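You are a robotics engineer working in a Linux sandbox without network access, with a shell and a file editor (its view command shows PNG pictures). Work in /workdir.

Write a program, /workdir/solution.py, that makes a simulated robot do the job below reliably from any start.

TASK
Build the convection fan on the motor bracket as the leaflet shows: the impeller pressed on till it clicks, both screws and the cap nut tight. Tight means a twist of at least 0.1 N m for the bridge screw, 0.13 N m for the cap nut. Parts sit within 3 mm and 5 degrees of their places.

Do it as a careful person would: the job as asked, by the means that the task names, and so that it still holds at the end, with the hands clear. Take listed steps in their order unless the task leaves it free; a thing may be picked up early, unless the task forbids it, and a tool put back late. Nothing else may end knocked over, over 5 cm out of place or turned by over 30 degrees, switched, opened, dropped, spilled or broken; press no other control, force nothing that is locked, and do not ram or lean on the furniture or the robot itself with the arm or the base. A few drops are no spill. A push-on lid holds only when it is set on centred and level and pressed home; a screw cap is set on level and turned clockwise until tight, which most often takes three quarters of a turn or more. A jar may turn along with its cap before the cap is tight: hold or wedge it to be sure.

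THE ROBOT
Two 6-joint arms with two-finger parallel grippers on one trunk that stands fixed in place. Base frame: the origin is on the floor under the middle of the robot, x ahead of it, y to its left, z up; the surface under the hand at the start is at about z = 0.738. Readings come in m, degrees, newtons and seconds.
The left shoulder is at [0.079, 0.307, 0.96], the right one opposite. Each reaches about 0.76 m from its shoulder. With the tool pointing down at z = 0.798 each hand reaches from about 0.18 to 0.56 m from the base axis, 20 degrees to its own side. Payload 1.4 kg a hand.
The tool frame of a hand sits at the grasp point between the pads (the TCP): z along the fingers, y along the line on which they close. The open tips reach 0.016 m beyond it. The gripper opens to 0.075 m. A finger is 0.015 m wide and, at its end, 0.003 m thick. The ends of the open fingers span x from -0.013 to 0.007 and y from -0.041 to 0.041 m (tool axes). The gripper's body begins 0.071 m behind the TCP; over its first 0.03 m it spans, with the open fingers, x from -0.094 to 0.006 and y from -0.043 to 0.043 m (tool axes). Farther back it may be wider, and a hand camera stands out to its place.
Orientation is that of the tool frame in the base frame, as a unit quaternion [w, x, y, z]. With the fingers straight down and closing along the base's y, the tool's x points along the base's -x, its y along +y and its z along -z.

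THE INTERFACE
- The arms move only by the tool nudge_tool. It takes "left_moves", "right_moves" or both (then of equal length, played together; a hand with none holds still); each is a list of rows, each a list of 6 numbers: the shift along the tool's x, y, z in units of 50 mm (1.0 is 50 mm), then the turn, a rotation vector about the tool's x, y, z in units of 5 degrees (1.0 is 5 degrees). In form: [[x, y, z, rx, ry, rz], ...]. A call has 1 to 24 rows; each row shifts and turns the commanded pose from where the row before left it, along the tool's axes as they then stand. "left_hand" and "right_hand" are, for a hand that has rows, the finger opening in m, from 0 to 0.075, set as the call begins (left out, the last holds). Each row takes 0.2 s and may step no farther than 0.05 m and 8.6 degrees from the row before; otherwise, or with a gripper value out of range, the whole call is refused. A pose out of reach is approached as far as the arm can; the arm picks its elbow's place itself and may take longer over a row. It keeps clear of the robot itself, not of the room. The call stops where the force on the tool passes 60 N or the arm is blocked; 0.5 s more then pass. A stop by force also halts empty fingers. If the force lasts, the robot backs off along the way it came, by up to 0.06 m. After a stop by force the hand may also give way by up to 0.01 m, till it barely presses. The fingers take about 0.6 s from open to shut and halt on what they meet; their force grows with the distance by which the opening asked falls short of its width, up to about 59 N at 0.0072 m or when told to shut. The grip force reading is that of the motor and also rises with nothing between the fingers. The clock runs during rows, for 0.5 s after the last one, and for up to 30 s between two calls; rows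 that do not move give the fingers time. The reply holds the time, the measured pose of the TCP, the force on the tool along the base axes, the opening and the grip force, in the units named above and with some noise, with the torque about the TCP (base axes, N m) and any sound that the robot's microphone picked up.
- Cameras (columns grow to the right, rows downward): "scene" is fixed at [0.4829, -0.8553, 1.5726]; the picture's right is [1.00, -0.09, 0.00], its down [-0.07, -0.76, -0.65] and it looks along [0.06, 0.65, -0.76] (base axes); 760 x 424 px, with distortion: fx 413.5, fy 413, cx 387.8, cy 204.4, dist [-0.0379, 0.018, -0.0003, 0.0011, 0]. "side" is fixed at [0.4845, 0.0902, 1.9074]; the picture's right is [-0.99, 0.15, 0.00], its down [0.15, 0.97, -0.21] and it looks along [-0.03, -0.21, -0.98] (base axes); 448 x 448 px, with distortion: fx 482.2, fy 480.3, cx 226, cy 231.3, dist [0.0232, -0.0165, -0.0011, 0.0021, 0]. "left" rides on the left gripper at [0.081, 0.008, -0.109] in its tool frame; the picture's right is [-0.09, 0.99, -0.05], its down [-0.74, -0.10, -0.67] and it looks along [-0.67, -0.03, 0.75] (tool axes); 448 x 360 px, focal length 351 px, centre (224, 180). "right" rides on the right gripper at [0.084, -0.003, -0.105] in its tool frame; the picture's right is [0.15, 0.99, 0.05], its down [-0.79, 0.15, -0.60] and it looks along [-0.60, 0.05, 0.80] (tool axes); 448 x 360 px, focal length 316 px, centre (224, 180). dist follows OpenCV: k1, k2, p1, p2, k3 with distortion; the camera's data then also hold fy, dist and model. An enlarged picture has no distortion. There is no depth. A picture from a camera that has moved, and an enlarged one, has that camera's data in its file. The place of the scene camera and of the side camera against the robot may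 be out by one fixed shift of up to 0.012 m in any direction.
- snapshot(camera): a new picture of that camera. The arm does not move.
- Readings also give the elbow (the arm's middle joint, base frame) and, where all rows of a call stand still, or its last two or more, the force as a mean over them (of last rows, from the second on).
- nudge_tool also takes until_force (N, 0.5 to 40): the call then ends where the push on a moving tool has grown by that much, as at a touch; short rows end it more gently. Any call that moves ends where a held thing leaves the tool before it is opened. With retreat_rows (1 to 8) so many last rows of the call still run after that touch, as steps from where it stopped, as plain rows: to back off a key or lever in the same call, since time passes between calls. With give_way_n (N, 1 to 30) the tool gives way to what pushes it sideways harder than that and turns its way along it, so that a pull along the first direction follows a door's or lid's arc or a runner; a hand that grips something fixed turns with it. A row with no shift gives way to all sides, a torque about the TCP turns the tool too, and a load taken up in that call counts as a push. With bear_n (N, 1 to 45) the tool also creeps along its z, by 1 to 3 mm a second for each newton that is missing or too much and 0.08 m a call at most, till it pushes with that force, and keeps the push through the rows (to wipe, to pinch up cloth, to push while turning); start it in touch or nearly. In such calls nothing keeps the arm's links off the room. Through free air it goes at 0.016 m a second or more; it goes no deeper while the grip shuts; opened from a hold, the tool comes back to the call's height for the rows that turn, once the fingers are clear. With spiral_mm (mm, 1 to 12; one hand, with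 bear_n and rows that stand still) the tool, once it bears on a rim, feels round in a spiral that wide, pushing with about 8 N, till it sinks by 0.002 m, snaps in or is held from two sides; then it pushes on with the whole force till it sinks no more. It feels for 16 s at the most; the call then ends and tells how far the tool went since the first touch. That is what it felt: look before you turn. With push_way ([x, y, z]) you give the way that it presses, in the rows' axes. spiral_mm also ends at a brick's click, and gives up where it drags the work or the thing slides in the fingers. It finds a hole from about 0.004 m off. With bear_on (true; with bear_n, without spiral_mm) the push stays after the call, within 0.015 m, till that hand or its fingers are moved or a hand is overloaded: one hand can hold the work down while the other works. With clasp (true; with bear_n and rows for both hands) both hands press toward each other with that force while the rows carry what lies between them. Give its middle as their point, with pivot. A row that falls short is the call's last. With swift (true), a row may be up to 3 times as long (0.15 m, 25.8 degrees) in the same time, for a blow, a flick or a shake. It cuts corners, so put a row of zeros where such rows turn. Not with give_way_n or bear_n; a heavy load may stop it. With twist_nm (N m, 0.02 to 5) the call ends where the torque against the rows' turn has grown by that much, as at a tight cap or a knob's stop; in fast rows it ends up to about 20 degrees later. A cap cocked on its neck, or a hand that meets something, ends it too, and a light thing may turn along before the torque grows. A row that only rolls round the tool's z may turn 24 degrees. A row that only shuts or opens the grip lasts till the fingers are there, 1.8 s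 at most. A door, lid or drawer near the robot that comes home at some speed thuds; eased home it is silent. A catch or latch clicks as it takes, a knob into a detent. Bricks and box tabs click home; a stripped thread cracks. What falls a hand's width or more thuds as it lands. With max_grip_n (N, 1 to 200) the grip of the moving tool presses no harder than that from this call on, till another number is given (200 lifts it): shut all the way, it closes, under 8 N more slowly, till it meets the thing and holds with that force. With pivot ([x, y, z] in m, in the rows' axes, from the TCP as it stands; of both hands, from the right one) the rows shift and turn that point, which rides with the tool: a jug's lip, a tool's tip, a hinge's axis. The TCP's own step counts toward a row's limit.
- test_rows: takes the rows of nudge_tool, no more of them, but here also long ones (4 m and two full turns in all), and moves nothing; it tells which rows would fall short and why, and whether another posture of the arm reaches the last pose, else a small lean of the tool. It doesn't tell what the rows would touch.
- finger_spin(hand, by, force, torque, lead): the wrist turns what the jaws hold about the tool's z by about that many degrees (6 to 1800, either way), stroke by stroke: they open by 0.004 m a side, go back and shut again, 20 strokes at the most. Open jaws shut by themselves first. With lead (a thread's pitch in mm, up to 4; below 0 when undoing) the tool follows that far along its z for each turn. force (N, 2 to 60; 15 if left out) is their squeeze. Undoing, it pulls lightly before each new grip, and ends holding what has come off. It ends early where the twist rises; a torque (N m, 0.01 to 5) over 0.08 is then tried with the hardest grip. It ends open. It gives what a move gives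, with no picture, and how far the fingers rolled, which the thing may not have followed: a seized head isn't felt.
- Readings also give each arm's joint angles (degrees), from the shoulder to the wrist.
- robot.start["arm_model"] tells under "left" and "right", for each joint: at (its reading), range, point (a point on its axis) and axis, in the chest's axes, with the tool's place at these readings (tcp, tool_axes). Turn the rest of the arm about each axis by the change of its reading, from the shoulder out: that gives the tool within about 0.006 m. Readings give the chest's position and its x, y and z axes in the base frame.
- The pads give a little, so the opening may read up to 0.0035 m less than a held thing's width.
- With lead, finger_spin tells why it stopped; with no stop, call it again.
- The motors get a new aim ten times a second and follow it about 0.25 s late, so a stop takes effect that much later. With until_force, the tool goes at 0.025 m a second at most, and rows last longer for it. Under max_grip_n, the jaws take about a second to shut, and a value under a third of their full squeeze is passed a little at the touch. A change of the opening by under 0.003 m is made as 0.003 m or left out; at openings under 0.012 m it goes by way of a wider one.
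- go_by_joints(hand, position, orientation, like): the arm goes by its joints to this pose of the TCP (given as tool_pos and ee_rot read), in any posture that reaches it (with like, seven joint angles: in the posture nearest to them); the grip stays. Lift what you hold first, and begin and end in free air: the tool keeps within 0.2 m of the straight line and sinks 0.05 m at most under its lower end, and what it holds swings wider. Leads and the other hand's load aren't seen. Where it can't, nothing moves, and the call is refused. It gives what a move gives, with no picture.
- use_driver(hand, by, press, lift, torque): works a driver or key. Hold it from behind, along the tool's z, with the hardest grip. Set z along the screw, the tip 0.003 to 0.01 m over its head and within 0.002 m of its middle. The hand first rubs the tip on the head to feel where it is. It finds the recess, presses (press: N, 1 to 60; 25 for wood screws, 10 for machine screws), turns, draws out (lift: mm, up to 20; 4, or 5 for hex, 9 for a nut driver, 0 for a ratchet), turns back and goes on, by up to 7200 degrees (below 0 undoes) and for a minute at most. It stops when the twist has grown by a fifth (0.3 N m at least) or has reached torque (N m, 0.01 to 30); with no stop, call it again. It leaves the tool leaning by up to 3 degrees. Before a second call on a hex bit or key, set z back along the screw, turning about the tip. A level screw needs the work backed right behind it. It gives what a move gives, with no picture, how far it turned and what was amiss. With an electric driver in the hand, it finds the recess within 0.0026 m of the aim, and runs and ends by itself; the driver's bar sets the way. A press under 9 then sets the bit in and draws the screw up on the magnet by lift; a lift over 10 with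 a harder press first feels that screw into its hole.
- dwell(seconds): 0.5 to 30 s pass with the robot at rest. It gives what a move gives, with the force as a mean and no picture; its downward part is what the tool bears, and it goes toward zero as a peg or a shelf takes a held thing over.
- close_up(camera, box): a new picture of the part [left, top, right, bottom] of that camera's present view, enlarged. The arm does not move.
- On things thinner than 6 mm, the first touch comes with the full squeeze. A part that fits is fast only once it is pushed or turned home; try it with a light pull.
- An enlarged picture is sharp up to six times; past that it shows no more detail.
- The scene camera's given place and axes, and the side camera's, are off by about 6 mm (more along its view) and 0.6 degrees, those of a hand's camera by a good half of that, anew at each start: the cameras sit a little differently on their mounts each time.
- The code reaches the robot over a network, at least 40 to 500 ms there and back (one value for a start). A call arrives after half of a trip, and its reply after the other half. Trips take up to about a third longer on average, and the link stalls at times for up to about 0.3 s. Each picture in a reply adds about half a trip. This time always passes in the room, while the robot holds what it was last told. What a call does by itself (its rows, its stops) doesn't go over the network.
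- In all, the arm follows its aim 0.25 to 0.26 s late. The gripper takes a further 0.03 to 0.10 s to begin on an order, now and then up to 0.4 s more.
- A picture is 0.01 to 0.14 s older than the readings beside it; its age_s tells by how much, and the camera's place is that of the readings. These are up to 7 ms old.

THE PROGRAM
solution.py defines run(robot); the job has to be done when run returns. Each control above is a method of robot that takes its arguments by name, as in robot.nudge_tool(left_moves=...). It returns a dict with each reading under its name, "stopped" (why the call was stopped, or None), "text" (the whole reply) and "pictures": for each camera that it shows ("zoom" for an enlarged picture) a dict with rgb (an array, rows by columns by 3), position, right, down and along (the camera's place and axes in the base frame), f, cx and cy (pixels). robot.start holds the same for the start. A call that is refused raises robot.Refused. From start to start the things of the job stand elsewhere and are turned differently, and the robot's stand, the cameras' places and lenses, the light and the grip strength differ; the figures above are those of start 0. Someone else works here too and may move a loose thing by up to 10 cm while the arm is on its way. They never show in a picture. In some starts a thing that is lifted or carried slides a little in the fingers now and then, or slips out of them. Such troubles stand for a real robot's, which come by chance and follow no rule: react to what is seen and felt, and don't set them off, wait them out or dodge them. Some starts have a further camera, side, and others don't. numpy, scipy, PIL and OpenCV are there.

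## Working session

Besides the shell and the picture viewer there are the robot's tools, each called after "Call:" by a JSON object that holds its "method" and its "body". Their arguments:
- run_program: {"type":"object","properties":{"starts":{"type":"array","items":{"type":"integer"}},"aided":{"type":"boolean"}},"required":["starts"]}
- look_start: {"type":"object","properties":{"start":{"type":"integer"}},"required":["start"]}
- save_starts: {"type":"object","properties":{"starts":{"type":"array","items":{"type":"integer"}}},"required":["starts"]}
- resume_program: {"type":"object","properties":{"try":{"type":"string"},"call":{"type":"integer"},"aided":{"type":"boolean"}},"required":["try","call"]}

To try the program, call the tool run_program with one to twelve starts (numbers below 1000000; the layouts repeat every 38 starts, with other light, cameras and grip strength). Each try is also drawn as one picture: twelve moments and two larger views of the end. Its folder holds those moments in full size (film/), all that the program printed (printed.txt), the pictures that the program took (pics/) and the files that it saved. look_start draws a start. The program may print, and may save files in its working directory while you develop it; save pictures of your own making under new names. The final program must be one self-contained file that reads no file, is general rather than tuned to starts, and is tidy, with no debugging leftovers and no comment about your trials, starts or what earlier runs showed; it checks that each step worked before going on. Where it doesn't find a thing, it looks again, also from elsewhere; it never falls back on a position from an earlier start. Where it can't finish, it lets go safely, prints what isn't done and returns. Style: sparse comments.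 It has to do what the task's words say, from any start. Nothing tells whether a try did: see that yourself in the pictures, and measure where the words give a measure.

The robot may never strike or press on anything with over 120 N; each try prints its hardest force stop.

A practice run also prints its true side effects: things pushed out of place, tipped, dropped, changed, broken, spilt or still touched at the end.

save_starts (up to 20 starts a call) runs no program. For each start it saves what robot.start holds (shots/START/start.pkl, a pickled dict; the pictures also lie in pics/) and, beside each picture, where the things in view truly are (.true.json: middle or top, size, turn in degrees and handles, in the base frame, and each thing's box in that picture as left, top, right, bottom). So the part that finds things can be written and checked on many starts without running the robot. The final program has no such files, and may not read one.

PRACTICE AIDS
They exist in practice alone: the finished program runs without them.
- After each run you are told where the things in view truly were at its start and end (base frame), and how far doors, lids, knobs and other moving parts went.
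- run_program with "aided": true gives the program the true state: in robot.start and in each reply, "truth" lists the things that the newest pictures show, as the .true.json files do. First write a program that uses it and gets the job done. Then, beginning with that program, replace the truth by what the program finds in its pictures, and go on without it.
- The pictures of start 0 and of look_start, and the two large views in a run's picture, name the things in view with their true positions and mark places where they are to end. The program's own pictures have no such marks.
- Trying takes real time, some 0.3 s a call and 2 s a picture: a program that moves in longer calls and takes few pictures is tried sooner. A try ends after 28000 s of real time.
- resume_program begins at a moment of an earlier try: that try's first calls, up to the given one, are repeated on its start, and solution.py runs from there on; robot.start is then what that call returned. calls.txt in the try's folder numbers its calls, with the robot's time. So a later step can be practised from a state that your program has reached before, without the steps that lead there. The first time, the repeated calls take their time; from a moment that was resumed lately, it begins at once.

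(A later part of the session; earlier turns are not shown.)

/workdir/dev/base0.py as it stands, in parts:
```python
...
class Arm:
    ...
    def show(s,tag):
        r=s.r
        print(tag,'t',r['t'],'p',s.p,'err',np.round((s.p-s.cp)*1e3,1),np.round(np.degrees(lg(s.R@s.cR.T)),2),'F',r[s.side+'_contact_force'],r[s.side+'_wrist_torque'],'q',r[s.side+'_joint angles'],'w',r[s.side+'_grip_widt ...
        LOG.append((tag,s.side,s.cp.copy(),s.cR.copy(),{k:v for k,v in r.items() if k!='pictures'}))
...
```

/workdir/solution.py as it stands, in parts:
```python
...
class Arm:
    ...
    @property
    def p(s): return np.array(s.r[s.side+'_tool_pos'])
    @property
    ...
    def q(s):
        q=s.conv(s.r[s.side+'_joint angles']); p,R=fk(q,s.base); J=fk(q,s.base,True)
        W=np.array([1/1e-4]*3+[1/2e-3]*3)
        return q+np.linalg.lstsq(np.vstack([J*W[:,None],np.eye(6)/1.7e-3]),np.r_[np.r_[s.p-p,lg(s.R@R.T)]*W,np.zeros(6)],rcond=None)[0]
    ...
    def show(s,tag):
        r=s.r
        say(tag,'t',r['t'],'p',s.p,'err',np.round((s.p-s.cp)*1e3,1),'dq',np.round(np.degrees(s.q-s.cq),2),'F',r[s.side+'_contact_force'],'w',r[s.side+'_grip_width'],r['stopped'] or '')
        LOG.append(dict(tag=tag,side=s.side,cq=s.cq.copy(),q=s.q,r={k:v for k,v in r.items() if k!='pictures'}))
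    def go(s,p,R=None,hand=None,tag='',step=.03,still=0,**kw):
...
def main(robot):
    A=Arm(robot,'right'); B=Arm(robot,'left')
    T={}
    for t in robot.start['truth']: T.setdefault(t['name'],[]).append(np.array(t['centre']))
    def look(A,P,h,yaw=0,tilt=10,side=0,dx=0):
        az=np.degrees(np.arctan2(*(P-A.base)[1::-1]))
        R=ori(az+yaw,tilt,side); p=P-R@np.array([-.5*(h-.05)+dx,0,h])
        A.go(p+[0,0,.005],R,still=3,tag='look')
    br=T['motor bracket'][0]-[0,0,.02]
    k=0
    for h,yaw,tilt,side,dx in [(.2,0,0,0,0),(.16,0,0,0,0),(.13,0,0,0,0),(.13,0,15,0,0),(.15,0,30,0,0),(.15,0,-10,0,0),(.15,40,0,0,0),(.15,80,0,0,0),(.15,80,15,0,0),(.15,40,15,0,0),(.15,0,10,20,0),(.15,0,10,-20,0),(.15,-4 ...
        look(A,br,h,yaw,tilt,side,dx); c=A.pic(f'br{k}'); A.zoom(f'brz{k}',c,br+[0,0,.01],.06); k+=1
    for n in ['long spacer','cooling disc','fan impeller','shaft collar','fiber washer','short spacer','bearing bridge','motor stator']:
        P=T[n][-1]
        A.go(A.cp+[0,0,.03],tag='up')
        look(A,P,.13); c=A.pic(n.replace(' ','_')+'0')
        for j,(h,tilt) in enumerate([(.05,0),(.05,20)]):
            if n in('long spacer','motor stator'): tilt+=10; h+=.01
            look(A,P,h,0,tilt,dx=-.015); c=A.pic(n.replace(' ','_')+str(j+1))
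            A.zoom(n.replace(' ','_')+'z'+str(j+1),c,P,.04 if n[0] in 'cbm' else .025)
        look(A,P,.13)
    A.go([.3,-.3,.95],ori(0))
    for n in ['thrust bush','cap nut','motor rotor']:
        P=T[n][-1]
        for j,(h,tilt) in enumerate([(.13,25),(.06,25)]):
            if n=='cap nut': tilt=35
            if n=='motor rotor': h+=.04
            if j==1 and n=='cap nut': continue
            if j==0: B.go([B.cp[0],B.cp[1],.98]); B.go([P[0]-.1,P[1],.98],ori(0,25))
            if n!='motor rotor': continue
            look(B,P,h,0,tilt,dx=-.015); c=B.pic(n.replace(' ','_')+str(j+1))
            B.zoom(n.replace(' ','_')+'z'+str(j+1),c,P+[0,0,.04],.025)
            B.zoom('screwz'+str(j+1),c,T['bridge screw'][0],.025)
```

View /workdir/pics/m.png

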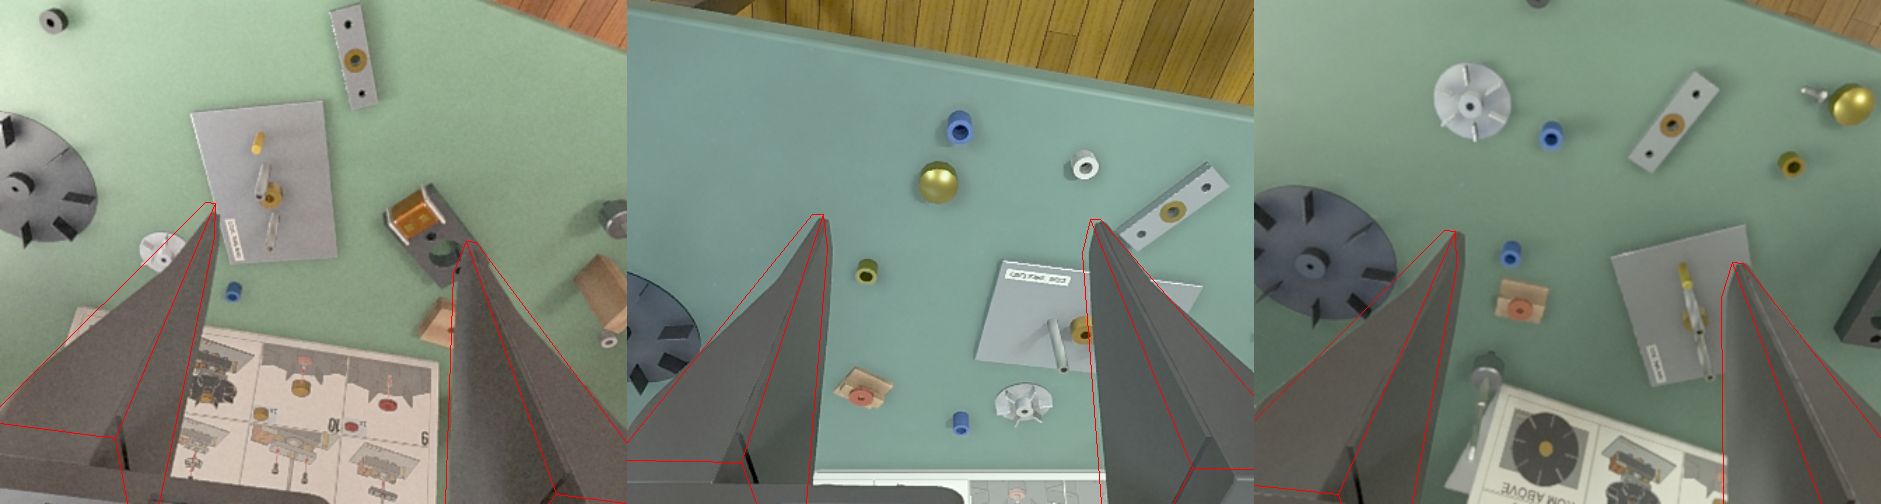

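```bash
mkdir -p /workdir/src; cd /workdir; cat > src/a_geom.py <<'EOF'
"""Builds the convection fan. Lengths are in metres, except the part drawings, which are in millimetres."""
import itertools

import cv2
import numpy as np
from numpy.linalg import inv, norm, solve
from scipy.spatial import ConvexHull, cKDTree
from scipy.spatial.transform import Rotation

MM = 1e-3
DEG = np.pi / 180
UP = np.array([0.0, 0.0, 1.0])


class Trouble(Exception):
    """A step did not work out."""


# ---------------------------------------------------------------- geometry

def rot(vector):
    return cv2.Rodrigues(np.array(vector, float))[0]


def pose(place=(0, 0, 0), axes=None):
    T = np.eye(4)
    T[:3, 3] = place
    if axes is not None:
        T[:3, :3] = axes
    return T


def yawed(angle, place=(0, 0, 0)):
    return pose(place, rot(UP * angle))


def yaw_of(T):
    return np.arctan2(T[1, 0], T[0, 0])


def bearing(vector):
    return np.arctan2(vector[1], vector[0])


def wrap(angle, period=2 * np.pi):
    return (angle + period / 2) % period - period / 2


def apply(T, points):
    return np.asarray(points, float) @ T[:3, :3].T + T[:3, 3]


def twist(x):
    return pose(x[:3], rot(x[3:]))


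def untwist(T):
    w = np.array([T[2, 1] - T[1, 2], T[0, 2] - T[2, 0], T[1, 0] - T[0, 1]]) / 2
    if T[0, 0] + T[1, 1] + T[2, 2] < 2.9999:
        w = Rotation.from_matrix(T[:3, :3]).as_rotvec()
    return np.concatenate([T[:3, 3], w])


def angle_between(a, b):
    return np.arctan2(norm(np.cross(a, b)), np.dot(a, b))


def swing(a, b):
    """The least rotation that takes direction a to direction b."""
    axis = np.cross(a, b)
    return rot(axis / max(norm(axis), 1e-12) * angle_between(a, b))


def between(A, B, share):
    turn = untwist(inv(A) @ B)[3:]
    return pose(A[:3, 3] + share * (B[:3, 3] - A[:3, 3]), A[:3, :3] @ rot(turn * share))


def hand_axes(heading, tilt=0.0, lean=0.0):
    """Fingers down, then tilted toward the heading and leant to its side."""
    return rot(UP * heading) @ rot([lean, 0, 0]) @ rot([0, -tilt, 0]) @ np.diag([-1.0, 1.0, -1.0])


# ---------------------------------------------------------------- kinematics

JOINT_AXES = np.array([[0, 0, 1], [0, 1, 0], [0, 1, 0], [0, 1, 0], [0, 0, -1], [1, 0, 0]], float)
LINKS = np.array([[0.02, 0, 0], [0, 0, 0.264], [0.245, 0, 0.06], [0.074, 0, 0], [0, 0, 0], [0.1663, 0, -0.044]])
FLANGE = np.array([[0, 0, 1], [0, 1, 0], [-1, 0, 0]], float)
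LOWEST = np.array([-100, -60, -69, -85, -84, -115]) * DEG
HIGHEST = np.array([100, 110, 80, 85, 84, 115]) * DEG


def chain(q, base):
    """The joints' places and axes, and the tool's pose."""
    p, R, places, axes = base, np.eye(3), [], []
    for axis, link, angle in zip(JOINT_AXES, LINKS, q):
        places.append(p)
        axes.append(R @ axis)
        R = R @ rot(axis * angle)
        p = p + R @ link
    return np.array(places), np.array(axes), pose(p, R @ FLANGE)


def forward(q, base):
    return chain(q, base)[2]


def jacobian(q, base, point=(0, 0, 0)):
    places, axes, T = chain(q, base)
    return np.vstack([np.cross(axes, apply(T, point) - places).T, axes.T])


def inverse(T, base):
    R = T[:3, :3] @ FLANGE.T
    wrist = T[:3, 3] - R @ LINKS[5] - base
    q1 = bearing(wrist)
    M = rot(-UP * q1) @ R
    pitch, q5 = np.arctan2(-M[2, 0], M[0, 0]), -np.arcsin(np.clip(M[1, 0], -1, 1))
    q6 = np.arctan2(-M[1, 2], M[1, 1])
    r = np.hypot(wrist[0], wrist[1]) - LINKS[0, 0] - LINKS[3, 0] * np.cos(pitch)
    z = wrist[2] + LINKS[3, 0] * np.sin(pitch)
    a, b = LINKS[1, 2], np.hypot(LINKS[2, 0], LINKS[2, 2])
    bend = np.arccos(min(1.0, max(-1.0, (r * r + z * z - a * a - b * b) / (2 * a * b))))
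    q2 = np.arctan2(r, z) - np.arctan2(b * np.sin(bend), a + b * np.cos(bend))
    q3 = bend - np.arctan2(LINKS[2, 0], LINKS[2, 2])
    return np.array([q1, q2, q3, pitch - q2 - q3, q5, q6])


def slack(q):
    """How far the nearest joint is from its end."""
    return min((q - LOWEST).min(), (HIGHEST - q).min())


EOF
cat > src/b_shapes.py <<'EOF'
# ---------------------------------------------------------------- shapes

def spread(length, gap, least, most):
    n = int(np.clip(length / gap, least, most))
    return (np.arange(n) + 0.5) / max(n, 1)


class Lines:
    """Straight edges that hide nothing."""
    solid, tone = False, None

    def __init__(self, pairs):
        self.pairs = np.array(pairs, float) * MM

    def edges(self, eye, gap):
        points, ways = [], []
        for a, b in self.pairs:
            length = norm(b - a)
            share = spread(length, gap, 0, 24)[:, None]
            points.append(a + share * (b - a))
            ways.append(0 * share + (b - a) / length)
        return np.vstack(points), np.vstack(ways)


class Hull:
    """A convex solid round some corners."""

    def __init__(self, corners):
        self.corners = np.array(corners, float) * MM
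        self.planes = np.unique(ConvexHull(self.corners).equations.round(9), axis=0)

    def distance(self, points):
        return (self.planes[:, :3] @ points.T + self.planes[:, 3:]).max(0)

    def hides(self, eye, points, margin):
        rate = (points - eye) @ self.planes[:, :3].T + 1e-15
        t = (margin - self.planes[:, 3] - self.planes[:, :3] @ eye) / rate
        return np.where(rate < 0, t, 0).max(1) < np.where(rate > 0, t, 1).min(1).clip(max=1)


class Box(Hull, Lines):
    solid = True

    def __init__(self, xs, ys, zs, tone=None, turn=0.0):
        corners = np.array(list(itertools.product(xs, ys, zs)), float) @ rot(UP * turn).T
        Hull.__init__(self, corners)
        Lines.__init__(self, [corners[[i, i | bit]] for i in range(8) for bit in (1, 2, 4) if not i & bit])
        self.tone = tone

    def skin(self, gap):
        sides = self.corners[[4, 2, 1]] - self.corners[0]
        grid = np.array(list(itertools.product(*(np.linspace(0, 1, int(norm(s) / gap) + 2) for s in sides))))
        return self.corners[0] + grid[((grid == 0) | (grid == 1)).any(1)] @ sides


class Round:
    """An upright cylinder; without height, a mere circle."""

    def __init__(self, radius, zs, tone=None, x=0.0, bore=0.0):
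        self.radius, self.bore, self.tone = radius * MM, bore * MM, tone
        self.low, self.high = np.broadcast_to(zs, 2) * MM
        self.centre = np.array([x * MM, 0, 0])
        self.solid = self.high > self.low

    def circle(self, radius, z, gap):
        a = spread(2 * np.pi * radius, gap, 8, 56) * 2 * np.pi
        out = np.column_stack([np.cos(a), np.sin(a), 0 * a])
        return self.centre + radius * out + UP * z, out[:, [1, 0, 2]] * [-1, 1, 0]

    def edges(self, eye, gap):
        parts = [self.circle(r, self.high, gap) for r in (self.radius, self.bore) if r]
        offset = eye - self.centre
        if self.solid and norm(offset[:2]) > self.radius:
            parts.append(self.circle(self.radius, self.low, gap))
            seen = (self.high - self.low) * norm(offset[:2]) / norm(offset)
            z = self.low + spread(seen, gap, 0, 20)[:, None] * (self.high - self.low)
            for side in (1, -1):
                a = bearing(offset) + side * np.arccos(self.radius / norm(offset[:2]))
                parts.append((self.centre + self.radius * np.array([np.cos(a), np.sin(a), 0]) + z * UP, 0 * z + UP))
        return np.vstack([p[0] for p in parts]), np.vstack([p[1] for p in parts])

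    def hides(self, eye, points, margin):
        ray, e = points - eye, (eye - self.centre)[:2]
        a, b = (ray[:, :2] ** 2).sum(1) + 1e-15, ray[:, :2] @ e
        half = np.sqrt(np.maximum(b * b - a * (e @ e - (self.radius + margin) ** 2), 0))
        ends = np.sort((np.array([[self.low - margin], [self.high + margin]]) - eye[2]) / (ray[:, 2] + 1e-15), 0)
        enter, leave = np.maximum((-b - half) / a, ends[0]).clip(0), np.minimum((-b + half) / a, ends[1]).clip(max=1)
        half = np.sqrt(np.maximum(b * b - a * (e @ e - self.bore ** 2), 0))
        return (enter < leave) & ((enter < (-b - half) / a) | (leave > (-b + half) / a))

    def skin(self, gap):
        rings = [(self.radius, z) for z in np.linspace(self.low, self.high, int((self.high - self.low) / gap) + 2)]
        rings += [(r, self.high) for r in np.arange(self.radius - gap, self.bore, -gap)]
        return np.vstack([self.circle(r, z, gap)[0] for r, z in rings])


def path(*corners):
    return Lines(list(zip(corners, corners[1:])))


def patch(xs, ys, z):
    return path(*[(xs[i], ys[j], z) for i, j in ((0, 0), (0, 1), (1, 1), (1, 0), (0, 0))])


def vanes(count, radii, half, zs, tone):
    return [Box(radii, (-half, half), zs, tone, 2 * np.pi * k / count) for k in range(count)]


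EOF
cat > src/c_parts.py <<'EOF'
# ---------------------------------------------------------------- part drawings

DRAWINGS = {
    'bracket': [Box((-79.7, 79.7), (-54.8, 54.8), (0, 3), 'grey'), patch((25, 75.2), (-48.5, -39.4), 3),
                Round(10.95, (3, 14), 'brass', bore=4.2), Round(3.95, (3, 29.8), 'brass', -55),
                Round(4.35, (3, 54), 'steel', 26, 2.55), Round(4.35, (3, 54), 'steel', -26, 2.55)],
    'rotor': [Round(4, (0, 12), 'steel'), Round(15, (12, 32), 'steel'), Round(4, (32, 60), 'steel'),
              Round(3, (60, 118), 'steel')],
    'long spacer': [Round(8, (0, 16), 'blue', bore=4.8)],
    'stator': [Box((-36, 68), (-22, 22), (0, 20), 'black'), Round(16.5, 20), Round(4.8, 20, x=26),
               Round(4.8, 20, x=-26), Box((38, 66), (-18, 18), (0, 28), 'copper')],
    'short spacer': [Round(8, (0, 12), 'brass', bore=4.8)],
    'bush': [Round(8, (0, 10.5), 'white', bore=4.3)],
    'bridge': [Box((-37, 37), (-11, 11), (0, 9), 'grey'), Round(8.5, 9, 'brass', bore=4.3),
               Round(2.9, 9, x=26), Round(2.9, 9, x=-26)],
    'screw': [Round(2.5, (0, 12), 'steel'), Round(5.5, (12, 15.5), 'steel')],
    'disc': [Round(27, (0, 2), 'white'), Round(8, (2, 12), 'white', bore=3.3)] + vanes(6, (14, 26), 0.7, (2, 10), 'white'),
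    'collar': [Round(8, (0, 12), 'black', bore=3.3)],
    'impeller': [Round(68, (0, 2), 'black'), Round(12, (2, 14), 'black', bore=3.3)] + vanes(8, (42, 67), 0.7, (2, 18), 'black'),
    'washer': [Round(11, (0, 4), 'red', bore=3.3)],
    'nut': [Round(13.3, (0, 13), 'brass')],
}

# A finger by height: z, the x of its back edge, its thickness.
FINGER = ((16, -5.5, 3), (0, -19, 6), (-15, -31, 9.5), (-30, -43, 13.5), (-45, -58, 18), (-60, -92, 22))
FRONT = 6


def finger_lines(width):
    half = width / MM / 2
    return [line for side in (1, -1) for line in (
        path(*[(back, side * half, z) for z, back, _ in FINGER[:4]]),
        path(*[(FRONT, side * (half + thick), z) for z, _, thick in FINGER[:5]]),
        path((FINGER[0][1], side * half, 16), (FRONT, side * half, 16), (FRONT, side * (half + 3), 16)))]


FINGER_HULLS = [Hull([(x, y, z) for z, back, thick in rows for x in (FRONT, back) for y in (0, thick)])
                for rows in (FINGER[:3], FINGER[2:5], FINGER[4:])]
HAND_HULLS = [Box((-94, 6), (-45, 45), (-88, -60)), Box((-92, -14), (-30, 30), (-200, -88)),
              Box((-118, -60), (-30, 30), (-200, -135))]


EOF
cat > src/d_vision.py <<'EOF'
# ---------------------------------------------------------------- pictures

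class View:
    """A picture, freed of distortion, and the frame of the camera that took it."""

    def __init__(self, picture, frame):
        self.frame, self.f = frame, picture['f']
        self.centre = np.array([picture['cx'], picture['cy']]) - 0.5
        self.rgb = np.asarray(picture['rgb'], np.uint8)
        if 'dist' in picture:
            ideal = np.array([[self.f, 0, self.centre[0]], [0, self.f, self.centre[1]], [0, 0, 1]])
            lens = ideal.copy()
            lens[1, 1] = picture.get('fy', self.f)
            self.rgb = cv2.undistort(self.rgb, lens, np.array(picture['dist'], float), None, ideal)
        self.size = np.array(self.rgb.shape[1::-1])
        self.soft = cv2.GaussianBlur(self.rgb.astype(np.float32) + 25, (0, 0), 0.7)
        self.maps = {}

    def pixels(self, points):
        return points[..., :2] / np.maximum(points[..., 2:], 1e-3) * self.f + self.centre

    def inside(self, pixels, border=3):
        return ((pixels > border) & (pixels < self.size - 1 - border)).all(-1)

    def project(self, T, points, ways):
        """Pixels and normals of edge points."""
        u = self.pixels(apply(T, points))
        t = self.pixels(apply(T, points + ways * 1e-5)) - u
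        return u, t[:, ::-1] * [1, -1] / (norm(t, axis=1)[:, None] + 1e-15)

    def nearest_edges(self, u, normals, reach):
        """For each pixel, the offset along its normal to the likeliest edge, and that edge's clearness."""
        steps = np.arange(-2 * reach - 2, 2 * reach + 3) * 0.5
        line = u[:, None] + steps[None, :, None] * normals[:, None]
        along = normals[:, None, ::-1] * [-1, 1]
        colour = sum(cv2.remap(self.soft, (line + k * along).astype(np.float32), None, cv2.INTER_CUBIC,
                               borderMode=cv2.BORDER_REPLICATE) for k in (-2.4, -1.2, 0, 1.2, 2.4))
        slope = norm(colour[:, 2:] - colour[:, :-2], axis=2) / colour.mean((1, 2))[:, None]
        before, here, after, steps = slope[:, :-2], slope[:, 1:-1], slope[:, 2:], steps[2:-2]
        clear = ((here > before) & (here >= after)) * here ** 2 / (here ** 2 + 0.05 ** 2)
        rows, best = np.arange(len(u)), (clear * here ** 0.25 * np.exp(-2 * (steps / reach) ** 2)).argmax(1)
        a, b, c = before[rows, best], here[rows, best], after[rows, best]
        return steps[best] + np.clip(0.25 * (a - c) / np.minimum(a - 2 * b + c, -1e-6), -0.25, 0.25), clear[rows, best]

    def edge_maps(self, shrink):
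        """Eight maps of how clearly an edge with that normal runs through each pixel."""
        if shrink not in self.maps:
            image = cv2.GaussianBlur(np.log(self.soft), (0, 0), 0.5 * shrink)[::shrink, ::shrink]
            gx, gy = cv2.Sobel(image, -1, 1, 0) / 8, cv2.Sobel(image, -1, 0, 1) / 8
            xx, xy, yy = (gx * gx).sum(2), (gx * gy).sum(2), (gy * gy).sum(2)
            maps = []
            for a in np.arange(8) * np.pi / 8:
                across = xx * np.cos(a) ** 2 + xy * np.sin(2 * a) + yy * np.sin(a) ** 2
                clear = across / (across + 5 * (xx + yy - across) + 0.3 * cv2.dilate(xx + yy, None) + 0.025 ** 2)
                clear = clear.astype(np.float32)
                maps.append(cv2.GaussianBlur(clear, (0, 0), 0.8) - 0.5 * cv2.blur(clear, (15, 15)))
            self.maps[shrink] = np.array(maps)
        return self.maps[shrink]

    def slide(self, u, normals, reach, shrink):
        """How well an outline matches at each shift up to reach: the shifts and their scores."""
        maps, n = self.edge_maps(shrink), int(np.ceil(reach / shrink))
        kinds = np.round(np.arctan2(normals[:, 1], normals[:, 0]) / np.pi * 8).astype(int) % 8
        total = np.zeros((2 * n + 1, 2 * n + 1), np.float32)
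        for kind, (x, y) in zip(kinds, np.round(u / shrink).astype(int).tolist()):
            x0, y0 = max(x - n, 0), max(y - n, 0)
            piece = maps[kind, y0:max(y + n + 1, 0), x0:max(x + n + 1, 0)]
            if piece.size:
                total[y0 - y + n:y0 - y + n + piece.shape[0], x0 - x + n:x0 - x + n + piece.shape[1]] += piece
        return np.stack(np.meshgrid(*[np.arange(-n, n + 1) * shrink] * 2), -1), total / len(u)


def outline(shapes, T, gap):
    """Points and directions of the edges that a camera sees of shapes at pose T in its frame."""
    eye = inv(T)[:3, 3]
    edges = [shape.edges(eye, gap) for shape in shapes]
    points, ways = np.vstack([e[0] for e in edges]), np.vstack([e[1] for e in edges])
    keep = ~covered(shapes, eye, points, -0.03 * MM)
    return points[keep], ways[keep]


def covered(shapes, eye, points, margin):
    hidden = np.zeros(len(points), bool)
    for shape in shapes:
        if getattr(shape, 'solid', True):
            hidden |= shape.hides(eye, points, margin)
    return hidden


def pixel_rates(view, T, points, normals):
    """How the pixels move along their normals with a twist of the thing."""
    p = apply(T, points)
    pull = np.column_stack([normals, -(normals * p[:, :2]).sum(1) / p[:, 2]]) * (view.f / p[:, 2:]) @ T[:3, :3]
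    return np.hstack([pull, np.cross(points, pull)])


class Fit:
    """The pose in a camera's frame at which a drawing best matches the picture's edges, near an expected pose."""

    def __init__(self, view, shapes, T, expected, spread_, hidden, reaches):
        self.T, self.score, self.count = T, 0.0, 0
        stiff = inv(spread_ + np.eye(6) * 1e-12)
        for k, reach in enumerate(reaches):
            scale = view.f / T[2, 3]
            if k % 3 == 0:
                points, ways = outline(shapes, T, 4 / scale)
                keep = view.inside(view.pixels(apply(T, points))) & ~hidden(apply(T, points))
                points, ways, self.share = points[keep], ways[keep], keep.mean()
                if len(points) < 10:
                    return
            u, normals = view.project(T, points, ways)
            miss, clear = view.nearest_edges(u, normals, reach)
            rates, home, x = pixel_rates(view, T, points, normals), untwist(inv(T) @ expected), np.zeros(6)
            noise = np.hypot(0.3, 0.07 * MM * scale)
            width = max(reach / 4, 1.3 * noise)
            for _ in range(4):
                weight = clear / (1 + ((miss - rates @ x) / width) ** 2) ** 1.5 / noise ** 2 / (1.5 + len(u) / 80)
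                self.info, pull = rates.T @ (rates * weight[:, None]), rates.T @ (weight * miss)
                x = solve(self.info + stiff, pull + stiff @ home)
            T = T @ twist(x)
        self.T, self.pull, self.count = T, pull - self.info @ x, len(u)
        self.score = np.mean(clear * (abs(miss - rates @ x) < 0.5 + 1.2 * noise))
        self.strain = (home - x) @ stiff @ (home - x)


def match(view, shapes, expected, spread_, hidden, turns=(0.0,), tries=2):
    """Searches round the expected pose, as far as its spread allows, and gives the best Fit or None."""
    starts = []
    for turn in turns:
        T = expected @ yawed(turn)
        points, ways = outline(shapes, T, 4 * T[2, 3] / view.f)
        middle = np.tile(points.mean(0), (2, 1))
        rates = pixel_rates(view, T, middle, np.eye(2))
        turned = np.kron(np.eye(2), rot(-UP * turn))
        own = turned @ spread_ @ turned.T
        blur = rates @ own @ rates.T + np.eye(2)
        reach = min(3.5 * np.sqrt(np.linalg.eigvalsh(blur)[1]), 200)
        u, normals = view.project(T, points, ways)
        keep = view.inside(u, -reach / 3) & ~hidden(apply(T, points))
        if keep.sum() < 10:
            continue
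        shrink = int(np.clip(np.ptp(u[keep], axis=0).max() / 70, 1, max(1, min(reach / 8, 3))))
        shifts, score = view.slide(u[keep], normals[keep], reach, shrink)
        score -= 0.004 * ((shifts @ inv(blur)) * shifts).sum(-1)
        peaks = score >= cv2.dilate(score, np.ones((5, 5), np.uint8))
        for k in np.argsort(-score[peaks])[:tries]:
            step = own @ rates.T @ solve(blur, shifts[peaks][k])
            starts.append((score[peaks][k], T @ twist(step), T, own, shrink))
    starts.sort(key=lambda start: -start[0])
    fits = [Fit(view, shapes, T, home, own, hidden, (3 + 2 * shrink, 2 + 2 * shrink, 3 + shrink, 4, 3, 3))
            for score, T, home, own, shrink in starts[:tries + len(turns) // 3] if score > 0.7 * starts[0][0]]
    return max((fit for fit in fits if fit.count), key=lambda fit: fit.score - 0.003 * fit.strain, default=None)


EOF
cat > src/e_belief.py <<'EOF'
# ---------------------------------------------------------------- what is known

class Belief:
    """One Kalman filter over the errors of the arms, the cameras and the places of the things."""

    def __init__(self):
        self.x, self.P = np.zeros(0), np.zeros((0, 0))

    def add(self, deviations):
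        slots = list(range(len(self.x), len(self.x) + len(deviations)))
        self.x, self.P = np.pad(self.x, (0, len(slots))), np.pad(self.P, (0, len(slots)))
        self.P[slots, slots] = np.square(deviations)
        return slots

    def fade(self, slots, keep, noise):
        self.x[slots] *= keep
        self.P[slots] *= keep
        self.P[:, slots] *= keep
        self.P[np.ix_(slots, slots)] += noise

    def slopes(self, quantity, slots):
        value, H = quantity(), []
        for slot in slots:
            self.x[slot] += 1e-6
            H.append((quantity() - value) / 1e-6)
            self.x[slot] -= 1e-6
        return value, np.array(H).T

    def relation(self, a, b):
        """The pose of frame b in frame a, and its covariance."""
        T, slots = inv(a.pose()) @ b.pose(), sorted(set(a.slots()) ^ set(b.slots()))
        H = self.slopes(lambda: untwist(inv(a.pose() @ T) @ b.pose()), slots)[1]
        return T, H @ self.P[np.ix_(slots, slots)] @ H.T

    def learn(self, quantity, slots, info, pull=0.0):
        """Takes in that the quantity is about zero, with that information matrix."""
        before = self.x.copy()
        for _ in range(2):
            value, H = self.slopes(quantity, slots)
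            PH = self.P[:, slots] @ H.T
            gain = PH @ inv(np.eye(len(value)) + info @ H @ PH[slots])
            self.x = before + gain @ (pull - info @ (value + H @ (before - self.x)[slots]))
        self.P -= gain @ info @ PH.T
        self.P = (self.P + self.P.T) / 2


def deviations(across, up, tilt, turn):
    return np.array([across * MM, across * MM, up * MM, tilt * DEG, tilt * DEG, turn * DEG])


class Frame:
    """A pose, known with some error, against a parent frame."""

    def __init__(self, belief, parent, T, errors):
        self.belief, self.own = belief, belief.add(np.zeros(6))
        self.fix(parent, T, errors)

    def fix(self, parent, T, errors, axes=None):
        self.parent, self.T = parent, T
        self.belief.fade(self.own, 0, 0)
        self.loosen(errors, axes)

    def loosen(self, errors, axes=None):
        """Adds errors, given along some axes in the base frame or along the frame's own."""
        self.T = self.local()
        self.belief.x[self.own] = 0
        M = np.eye(6) if axes is None else np.kron(np.eye(2), self.pose()[:3, :3].T @ axes)
        self.belief.fade(self.own, 1, M @ np.diag(np.square(errors)) @ M.T)

    def local(self):
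        return self.T @ twist(self.belief.x[self.own])

    def pose(self):
        return self.local() if self.parent is None else self.parent.pose() @ self.local()

    def place(self, point=(0, 0, 0)):
        return apply(self.pose(), point)

    def slots(self):
        return self.own + ([] if self.parent is None else self.parent.slots())


class Thing(Frame):
    def __init__(self, kind, shapes, *placing):
        super().__init__(*placing)
        self.kind, self.shapes = kind, shapes
        self.skin = np.vstack([shape.skin(5 * MM) for shape in shapes if shape.solid])
        self.middle = (self.skin.min(0) + self.skin.max(0)) / 2
        self.height = self.skin[:, 2].max()
        self.size = norm(self.skin - self.middle, axis=1).max()


EOF
cat > src/f_arm.py <<'EOF'
# ---------------------------------------------------------------- arms

STILL = [0.0] * 6
WOBBLE = deviations(0.6, 0.6, 0.15, 0.15)


def camera_pose(picture):
    U, _, V = np.linalg.svd(np.array([picture['right'], picture['down'], picture['along']], float).T)
    return pose(picture['position'], U @ V)


class Arm:
    """Moves one arm by its joints, makes up for their friction and tells where the tool truly is."""

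    def __init__(self, robot, side, belief):
        self.robot, self.side, self.belief = robot, side, belief
        self.mirror = 1 if side == 'right' else -1
        model = robot.start['arm_model'][side]
        self.base = np.array(model['point'][0]) * [1, 1, 0] + robot.start['chest position']
        self.q, self.play, self.held = self.angles(model['at']), np.zeros(6), None
        self.offset = belief.add(np.array([1, 1.5, 2, 3, 2.5, 2.5]) * DEG)
        self.sag = belief.add(np.array([0, 0.7, 0.7, 1.5, 1.5, 1]) * DEG)
        self.lash = belief.add(np.array([0.1, 0.03, 0.03, 0.1, 0.1, 0.1]) * DEG)
        self.wobble = belief.add(WOBBLE)
        self.band = np.array([[0.4, 1.2, 0.9, 0.9, 0.6, 0.5], [0.4, 1.5, 1.1, 0.9, 0.6, 0.5]]) * DEG
        self.read(robot.start)
        self.aim, self.opening = forward(self.q, self.base), 0.075
        tool = pose(np.add(model['tcp'], robot.start['chest position']), np.array(model['tool_axes']).T)
        tool = pose(robot.start[side + '_tool_pos'], np.array(robot.start['chest axes']).T @ tool[:3, :3])
        self.mount = twist(untwist(inv(tool) @ camera_pose(robot.start['pictures'][side])))
        self.camera = Frame(belief, self, self.mount, deviations(2.5, 3, 0.4, 0.4))
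        eye = self.mount[:3, 3] / MM
        cube = apply(pose(eye, self.mount[:3, :3]), list(itertools.product((-12, 12), (-12, 12), (-24, 0))))
        boom = [(x, eye[1] + y, eye[2] + z) for x in (-20, eye[0]) for y in (-8, 8) for z in (-16, -3)]
        self.hulls = HAND_HULLS + [Hull(cube), Hull(boom)]

    def angles(self, j):
        return np.array([self.mirror * j[0], j[1], j[3] - 90, j[4], self.mirror * (j[5] - 90), self.mirror * j[6]]) * DEG

    def read(self, reply):
        self.reply = reply
        q = self.angles(reply[self.side + '_joint angles'])
        T = forward(q, self.base)
        R = Rotation.from_quat(np.roll(reply[self.side + '_ee_rot'], -1)).as_matrix()
        miss = untwist(pose(reply[self.side + '_tool_pos'] - T[:3, 3], R @ T[:3, :3].T))
        weight = np.array([17, 17, 17, 1, 1, 1])
        J = jacobian(q, self.base) * weight[:, None]
        self.settle(q + solve(J.T @ J + np.eye(6), J.T @ (miss * weight)))
        self.width = reply[self.side + '_grip_width']
        self.force = np.array(reply.get(self.side + '_mean force', reply[self.side + '_contact_force']))

    def settle(self, q):
        step, self.q = q - self.q, q
        self.play = np.clip(self.play + np.where(abs(step) > 0.1 * DEG, step / (0.1 * DEG), 0), -1, 1)
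        self.load = self.loads(q)
        keep = np.exp(-abs(step).max() / (40 * DEG))
        self.belief.fade(self.wobble, keep, np.diag(WOBBLE ** 2) * (1 - keep ** 2))

    def loads(self, q):
        return -jacobian(q, self.base, (-0.04, 0, -0.12))[2] / 0.3

    def error(self, load, play):
        x = self.belief.x
        return x[self.offset] + x[self.sag] * load - (x[self.lash] + np.array([1, 0, 0, 1, 1, 1]) * 0.08 * DEG) * play

    def pose(self):
        return forward(self.q + self.error(self.load, self.play), self.base) @ twist(self.belief.x[self.wobble])

    def slots(self):
        return self.offset + self.sag + self.lash + self.wobble

    def joints(self, T):
        """The joint readings at which the tool is truly at T."""
        q = inverse(T @ twist(-self.belief.x[self.wobble]), self.base)
        return q - self.error(self.loads(q), 0)

    def rows_to(self, q):
        start, goal = self.aim, forward(q, self.base)
        x = untwist(inv(start) @ goal)
        rows, n = [], int(max(norm(x[:3]) / 0.048, norm(x[3:]) / (8.3 * DEG))) + 1
        for k in range(n):
            T = between(start, goal, (k + 1) / n)
            x, self.aim = untwist(inv(self.aim) @ T), T
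            rows.append(np.concatenate([x[:3] / 0.05, x[3:] / (5 * DEG)]).tolist())
        return rows

    def send(self, rows, opening=None, **options):
        if opening is not None:
            self.opening = options[self.side + '_hand'] = float(np.clip(opening, 0, 0.075))
        for k in range(0, len(rows), 24):
            self.read(self.robot.nudge_tool(**{self.side + '_moves': rows[k:k + 24]}, **options))
            if self.reply['stopped'] or 'out of reach' in self.reply['text']:
                self.aim = forward(self.q, self.base)
                raise Trouble(f'the {self.side} arm was stopped: {self.reply["stopped"] or "out of reach"}')

    def lead(self, way):
        """How far the command has to run ahead of joints that move this way."""
        return np.where(way > 0, self.band[0], self.band[1]) * way

    def follow(self, route, opening=None, rest=2, free=True, **options):
        """Goes through a list of joint readings, a row or more for each."""
        rows, last, way, run = [], self.q, np.zeros(6), np.zeros(6)
        for k, q in enumerate(route):
            ahead = route[min(k + 1, len(route) - 1)] - last
            turned = np.where(abs(ahead) > 0.04 * DEG, np.sign(ahead), way)
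            run = np.where(turned == way, run, 0) + abs(q - last)
            way = turned
            if k == 0:
                rows += self.rows_to(last + 0.8 * self.lead(way))
            rows += self.rows_to(q + self.lead(way))
            last = q
        self.send(rows + [STILL] * rest, opening, **options)
        if free and rest:
            for j in np.flatnonzero(run > 0.7 * DEG):
                short = np.clip((last - self.q)[j] * way[j], -0.6 * DEG, 0.6 * DEG)
                self.band[:, j] += short * (np.array([0.3, 0.05]) if way[j] > 0 else np.array([0.05, 0.3]))
            self.band = self.band.clip(0.05 * DEG, 2.6 * DEG)

    def line(self, start, goal, step=0.02):
        x = untwist(inv(start) @ goal)
        n = int(max(norm(x[:3]) / step, norm(x[3:]) / (6 * DEG))) + 1
        return [self.joints(between(start, goal, (k + 1) / n)) for k in range(n)]

    def go(self, goal, step=0.02, **options):
        route = self.line(self.pose(), goal, step)
        if min(map(slack, route)) < min(slack(self.q), 0) - 1.5 * DEG:
            raise Trouble(f'the {self.side} arm cannot reach that far')
        self.follow(route, **options)

    def synchronise(self):
        """Makes the commanded pose known again; in free air only."""
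        self.aim = forward(np.clip(self.q, LOWEST, HIGHEST), self.base)
        turn = np.roll(Rotation.from_matrix(self.aim[:3, :3]).as_quat(), 1)
        self.read(self.robot.go_by_joints(hand=self.side, position=self.aim[:3, 3].tolist(), orientation=turn.tolist()))

    def grip(self, opening, force=200, wait=3):
        self.send([STILL] * wait, opening, max_grip_n=force)

    def distance(self, points, width):
        """How far points in the tool's frame are from the fingers, and from the rest of the hand."""
        folded = points.copy()
        folded[:, 1] = abs(points[:, 1]) - width / 2
        return (np.min([hull.distance(folded) for hull in FINGER_HULLS], 0),
                np.min([hull.distance(points) for hull in self.hulls], 0))

    def hides(self, eye, points, margin):
        T = inv(self.pose())
        eye, points = apply(T, eye), apply(T, points)
        hidden = covered(self.hulls if norm(eye) > 0.16 else HAND_HULLS, eye, points, 3 * MM)
        shift = np.array([0, self.width / 2, 0])
        for flip in ([1, 1, 1], [1, -1, 1]):
            hidden |= covered(FINGER_HULLS, eye * flip - shift, points * flip - shift, margin)
        return hidden


EOF
cat > src/g_world.py <<'EOF'
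# ---------------------------------------------------------------- the bench

class Bench:
    """The cameras, the arms and the things, and the ways to measure where they are."""

    def __init__(self, robot):
        self.robot, self.belief, self.things = robot, Belief(), []
        self.top = Frame(self.belief, None, pose(UP * 0.738), deviations(0, 8, 0.05, 0))
        self.arms = [Arm(robot, side, self.belief) for side in ('left', 'right')]
        self.lenses = robot.start['pictures']
        self.cameras = {arm.side: arm.camera for arm in self.arms}
        self.fixed = [name for name in self.lenses if name not in self.cameras]
        for name in self.fixed:
            self.cameras[name] = Frame(self.belief, None, camera_pose(self.lenses[name]), deviations(8, 11, 0.6, 0.6))

    def level(self):
        return self.top.place()[2]

    def add(self, kind, T, errors, shapes=None):
        thing = Thing(kind, shapes or DRAWINGS[kind], self.belief, self.top, inv(self.top.pose()) @ T, np.zeros(6))
        thing.loosen(errors, np.eye(3))
        self.things.append(thing)
        return thing

    def shoot(self, camera, box=None):
        if box is None:
            picture = self.robot.snapshot(camera=camera)['pictures'][camera]
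        else:
            picture = self.robot.close_up(camera=camera, box=[int(round(b)) for b in box])['pictures']['zoom']
        for arm in self.arms:
            if arm.side == camera:
                axes = (camera_pose(picture) @ inv(arm.mount))[:3, :3]
                arm.q = inverse(pose(picture['position'] - axes @ arm.mount[:3, 3], axes), arm.base)
        return View(picture, self.cameras[camera])

    def zoom(self, camera, point, radius):
        """An enlarged picture of a ball round the point, or None if that is out of sight."""
        lens = self.lenses[camera]
        size, p = np.array(np.shape(lens['rgb'])[1::-1]), apply(inv(self.cameras[camera].pose()), point)
        u = p[:2] / max(p[2], 1e-3)
        u = u * (1 + lens.get('dist', [0])[0] * min(u @ u, 1)) * lens['f'] + [lens['cx'], lens['cy']]
        if (u < 0).any() or (u > size).any():
            return None
        half = size / 2 * np.clip(2 * radius / p[2] * lens['f'] / size.min(), 1 / 6, 1)
        if half[0] > 0.45 * size[0]:
            return self.shoot(camera)
        u = np.clip(u, half, size - half)
        return self.shoot(camera, np.concatenate([u - half, u + half]))

    def hider(self, view, *ignored):
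        """A test for whether points in the camera's frame are hidden by the hands or by other things."""
        C = view.frame.pose()
        others = [(thing, inv(thing.pose()) @ C) for thing in self.things if thing not in ignored]

        def hidden(points):
            out = np.zeros(len(points), bool)
            rays = points / norm(points, axis=1)[:, None]
            for thing, T in others:
                middle = apply(inv(T), thing.middle)
                if (middle @ middle - (rays @ middle) ** 2).min() < (thing.size + 2 * MM) ** 2:
                    out |= covered(thing.shapes, T[:3, 3], apply(T, points - rays * 0.8 * MM), 0.3 * MM)
            for arm in self.arms:
                out |= arm.hides(C[:3, 3], apply(C, points), (0.2 if arm.camera is view.frame else 1.5) * MM)
            return out
        return hidden

    def take(self, view, frame, fit):
        slots = sorted(set(view.frame.slots()) ^ set(frame.slots()))
        self.belief.learn(lambda: untwist(inv(view.frame.pose() @ fit.T) @ frame.pose()), slots, fit.info, fit.pull)

    def compare(self, view, thing, shapes=None, turns=None):
        T, spread_ = self.belief.relation(view.frame, thing)
        if T[2, 3] < 0.03:
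            return None
        if turns is None:
            n = int(min(np.sqrt(spread_[5, 5]) * 2.5, np.pi) / (5 * DEG)) if len(thing.shapes) > 1 else 0
            turns = np.arange(-n, n + 1) * 5 * DEG
        return match(view, shapes or thing.shapes, T, spread_, self.hider(view, thing), turns)

    def measure(self, view, thing, least=0.45, shapes=None, turns=None):
        """Looks for a thing near its expected place in a picture and learns from it. Tells whether it is there."""
        fit = view and self.compare(view, thing, shapes, turns)
        good = bool(fit) and fit.score > least and fit.strain < 40
        if good:
            self.take(view, thing, fit)
        return good

    def measure_fingers(self, arm, view):
        T, spread_ = self.belief.relation(view.frame, arm)
        fit = match(view, finger_lines(arm.width), T, spread_, lambda points: np.zeros(len(points), bool))
        if fit and fit.score > 0.5:
            self.take(view, arm, fit)


EOF
cat > dev/debug.py <<'EOF'

# ======== development harness ========
import pickle as _pk, time as _time, traceback as _tb
np.set_printoptions(suppress=True, precision=2, linewidth=200)
_OUT = None; _N = [0]; _PICS = []; _CALLS = []; TRUTH = {}; _FITS = []; SAVE_FITS = True; KEEP = True
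NAMES = {'motor bracket': 'bracket', 'motor rotor': 'rotor', 'motor stator': 'stator', 'thrust bush': 'bush', 'bearing bridge': 'bridge', 'cooling disc': 'disc', 'shaft collar': 'collar', 'fiber washer': 'washer', 'bridge screw': 'screw', 'fan impeller': 'impeller', 'cap nut': 'nut', 'long spacer': 'long spacer', 'short spacer': 'short spacer'}
def say(*a):
    print(f'#{_N[0]}', *a, file=_OUT, flush=True)
_STD = ('tool_pos', 'ee_rot', 'contact_force', 'mean force', 'wrist_torque', 'grip_width', 'grasp_force', 'joint angles', 'elbow', 'chest', 'joints allow', 'times; it', 'taken')
class Spy:
    def __init__(s, robot): s.r = robot; s.start = robot.start; s.Refused = robot.Refused
    def __getattr__(s, name):
        f = getattr(s.r, name)
        def call(**kw):
            _N[0] += 1
            r = f(**kw)
            ex = [l for l in r['text'].split('\n') if not l.startswith('t:') and not any(k in l.split(':')[0] for k in _STD)]
            if ex or r['stopped']: say('  REPLY', name, r['stopped'], ex)
            if 'truth' in r: TRUTH['now'] = r['truth']
            _CALLS.append((_N[0], name, kw, {k: v for k, v in r.items() if k != 'pictures'}))
            return r
        return call
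def draw(view, items, sc=1):
    im = cv2.resize(np.ascontiguousarray(view.rgb[..., ::-1]), None, fx=sc, fy=sc, interpolation=cv2.INTER_CUBIC)
    for shapes, T, col, hid in items:
        P = outline(shapes, T, 4 * T[2, 3] / view.f)[0]; P = apply(T, P)
        if hid: P = P[~hid(P)]
        for x, y in view.pixels(P).clip(-9, 3000): cv2.circle(im, (int(round((x + .5) * sc - .5)), int(round((y + .5) * sc - .5))), sc // 2, col, -1)
    return im
_shoot = Bench.shoot
def shoot(self, camera, box=None):
    v = _shoot(self, camera, box); v.n = _N[0]; v.cam = camera
    if KEEP: _PICS.append(dict(n=v.n, cam=camera, png=cv2.imencode('.jpg', v.rgb, [1, 97])[1], f=v.f, cx=v.centre[0] + .5, cy=v.centre[1] + .5, C=v.frame.pose(), level=self.level(), arms=[(a.q.copy(), a.width, a.pose(), a.mount, a.camera.local(), a.play.copy(), a.held and a.held.kind) for a in self.arms], truth=TRUTH.get('now'), things=[(t.kind, t.pose()) for t in self.things]))
    return v
Bench.shoot = shoot
_match = match
def match(view, shapes, expected, spread_, hidden, *a, **k):
    fit = _match(view, shapes, expected, spread_, hidden, *a, **k)
    name = next((n for n, s in DRAWINGS.items() if s is shapes or shapes[0] in s), 'other')
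    if hasattr(view, 'n') and SAVE_FITS:
        C = view.frame.pose()
        if fit:
            say(f'   fit {view.cam} {name} score {fit.score:.2f} n {fit.count} share {fit.share:.2f} strain {fit.strain:.1f} d', C[:3, :3] @ (fit.T[:3, 3] - expected[:3, 3]) / MM, (C @ expected)[:3, :3] @ untwist(inv(expected) @ fit.T)[3:] / DEG)
            _FITS.append(dict(n=view.n, name=name, T=fit.T, info=fit.info, pull=fit.pull, score=fit.score, strain=fit.strain))
        else: say(f'   fit {view.cam} {name} none')
        im = draw(view, [(shapes, expected, (255, 255, 0), hidden)] + ([(shapes, fit.T, (0, 0, 255), hidden)] if fit else []))
        if fit: cv2.putText(im, f'{fit.score:.2f} {fit.strain:.0f}', (3, 30), 0, .45, (0, 255, 255), 1)
        cv2.imwrite(f'f{view.n:04d}_{name.replace(" ", "")}.jpg', im, [1, 90])
    return fit
def true_pose(t, level):
    k = NAMES[t['name']]; c = np.array(t['centre']); T = yawed(t['yaw'] * DEG, [c[0], c[1], level + (0.013 if k == 'washer' else 0)])
    if k == 'stator': T = T @ pose([-0.016, 0, 0])
    return T
def run(robot):
    global _OUT
    _OUT = open('log.txt', 'w'); t0 = _time.time()
    if 'truth' in robot.start: TRUTH['now'] = robot.start['truth']
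    try: main(Spy(robot))
    except Exception: say(_tb.format_exc()); print('EXC', _tb.format_exc()[-300:])
    finally:
        say('real', _time.time() - t0, 'cpu', _time.process_time())
        _pk.dump((_CALLS, _FITS), open('log.pkl', 'wb'))
        for k in range(0, len(_PICS), 60): _pk.dump(_PICS[k:k + 60], open(f'pics{k // 60}.pkl', 'wb'))
EOF
cat > build.sh <<'EOF'
#!/bin/bash
cd /workdir; cat src/*.py > dev/core.py; cat dev/core.py dev/debug.py > dev/lib.py
if [ -n "$1" ]; then cat dev/lib.py "$@" > solution.py; else cp dev/core.py solution.py; fi
python3 -m py_compile solution.py
EOF
chmod +x build.sh
cat > dev/e4.py <<'EOF'
def main(robot):
    B=Bench(robot); L,R=B.arms
    TT={}
    for t in robot.start['truth']:
        if t['name'] in NAMES: TT.setdefault(NAMES[t['name']],[]).append(t)
    br=B.add('bracket',true_pose(TT['bracket'][0],B.level()),deviations(5,0,0,1))
    for c in B.fixed: B.measure(B.zoom(c,br.place(br.middle),.11),br)
    def look(A,P,h,yaw=0,tilt=10,dx=0,**k):
        Rr=hand_axes(bearing(P-A.base)+yaw*DEG,tilt*DEG); T=pose(P-Rr@np.array([-.5*(h-.05)+dx,0,h]),Rr)
        if slack(A.joints(T))<0: say('skip'); return False
        A.go(T,.04,**k); say('err',(A.pose()-T)[:3,3]/MM,A.band.ravel()/DEG); return True
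    for A in (L,R):
        home=A.pose()
        A.synchronise()
        for w,(h,yaw,tilt) in zip((.075,.05,.03,.016,.008),[(.18,0,10),(.13,0,30),(.16,60,10),(.16,-40,15),(.12,0,10)]):
            if A is L: yaw=-yaw
            if look(A,br.place()+[0,0,.01],h,yaw,tilt,opening=w):
                B.measure(B.shoot(A.side),br)
        for kind,ts in TT.items():
            for t in ts:
                P=np.array(t['centre'])
                if kind=='bracket' or (P[1]>0)!=(A is L) or norm((P-A.base)[:2])<.3: continue
                A.go(pose(np.r_[A.pose()[:2,3],.9],hand_axes(A.q[0],15*DEG)),.04,opening=.075 if t['size'][0]>.03 else .04)
                for h,yaw,tilt in [(.16,0,15),(.07,-35,5),(.07,35,25),(.16,0,15)]:
                    if look(A,P,h+(.07 if kind=='rotor' and h<.1 else 0),yaw,tilt,-.005) and h<.1:
                        v=B.zoom(A.side,P,max(t['size'])*.55+.008); _PICS[-1]['tag']=t
                        cv2.imwrite(f'p_{kind.replace(" ","")}_{v.n}.png',v.rgb[...,::-1])
        A.go(pose([.3,-.4*A.mirror,.9],hand_axes(0,10*DEG)),.04)
        for w in (.075,.05,.03,.016,.008):
            A.grip(w); B.shoot(A.side); _PICS[-1]['tag']='finger'
            B.zoom(A.side,apply(A.pose(),[0,0,.005]),max(w*.5,.018)); _PICS[-1]['tag']='finger'
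EOF
./build.sh dev/e4.py
```

```text
(no output)
```

Call:
{"method": "run_program", "body": {"starts": [14], "aided": true}}

```text
start 14: the program ran to its end; ended at 236 s after 138 calls; force stops 0; side effects: none; picture: runs/009_start14/film.png
truly, at the start (base frame, m): motor bracket middle [0.442, -0.009, 0.778], turned 179.0 degrees; long spacer middle [0.294, -0.092, 0.757], turned -17.0 degrees; short spacer middle [0.337, 0.18, 0.755], turned 3.0 degrees; long spacer middle [0.298, -0.189, 0.757], turned -123.0 degrees; short spacer middle [0.453, -0.123, 0.755], turned 116.0 degrees; motor rotor middle [0.585, 0.086, 0.808], turned 68.0 degrees; motor stator middle [0.431, 0.175, 0.763], turned 32.0 degrees; thrust bush middle [0.521, 0.267, 0.754], turned 6.0 degrees; bearing bridge middle [0.5, -0.256, 0.753], turned -176.0 degrees; cooling disc middle [0.298, 0.004, 0.755], turned -106.0 degrees; shaft collar middle [0.353, 0.237, 0.755], turned 35.0 degrees; fiber washer middle [0.479, -0.171, 0.764], turned -105.0 degrees; bridge screw middle [0.419, 0.321, 0.753], turned -32.0 degrees; bridge screw middle [0.296, 0.333, 0.753], turned -111.0 degrees; fan impeller middle [0.431, -0.364, 0.758], turned -36.0 degrees; cap nut middle [0.405, -0.163, 0.757], turned -123.0 degrees
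truly, at the end (base frame, m): motor bracket middle [0.442, -0.009, 0.778], turned 179.0 degrees; long spacer middle [0.294, -0.092, 0.757], turned -17.0 degrees; short spacer middle [0.337, 0.18, 0.755], turned 3.0 degrees; long spacer middle [0.298, -0.189, 0.757], turned -123.0 degrees; short spacer middle [0.453, -0.123, 0.755], turned 116.0 degrees; motor rotor middle [0.585, 0.086, 0.808], turned 68.0 degrees; motor stator middle [0.431, 0.175, 0.763], turned 32.0 degrees; thrust bush middle [0.521, 0.267, 0.754], turned 6.0 degrees; bearing bridge middle [0.5, -0.256, 0.753], turned -176.0 degrees; cooling disc middle [0.298, 0.004, 0.755], turned -106.0 degrees; shaft collar middle [0.353, 0.237, 0.755], turned 35.0 degrees; fiber washer middle [0.479, -0.171, 0.764], turned -105.0 degrees; bridge screw middle [0.419, 0.321, 0.753], turned -32.0 degrees; bridge screw middle [0.296, 0.333, 0.753], turned -111.0 degrees; fan impeller middle [0.431, -0.364, 0.758], turned -36.0 degrees; cap nut middle [0.405, -0.163, 0.757], turned -123.0 degrees
```

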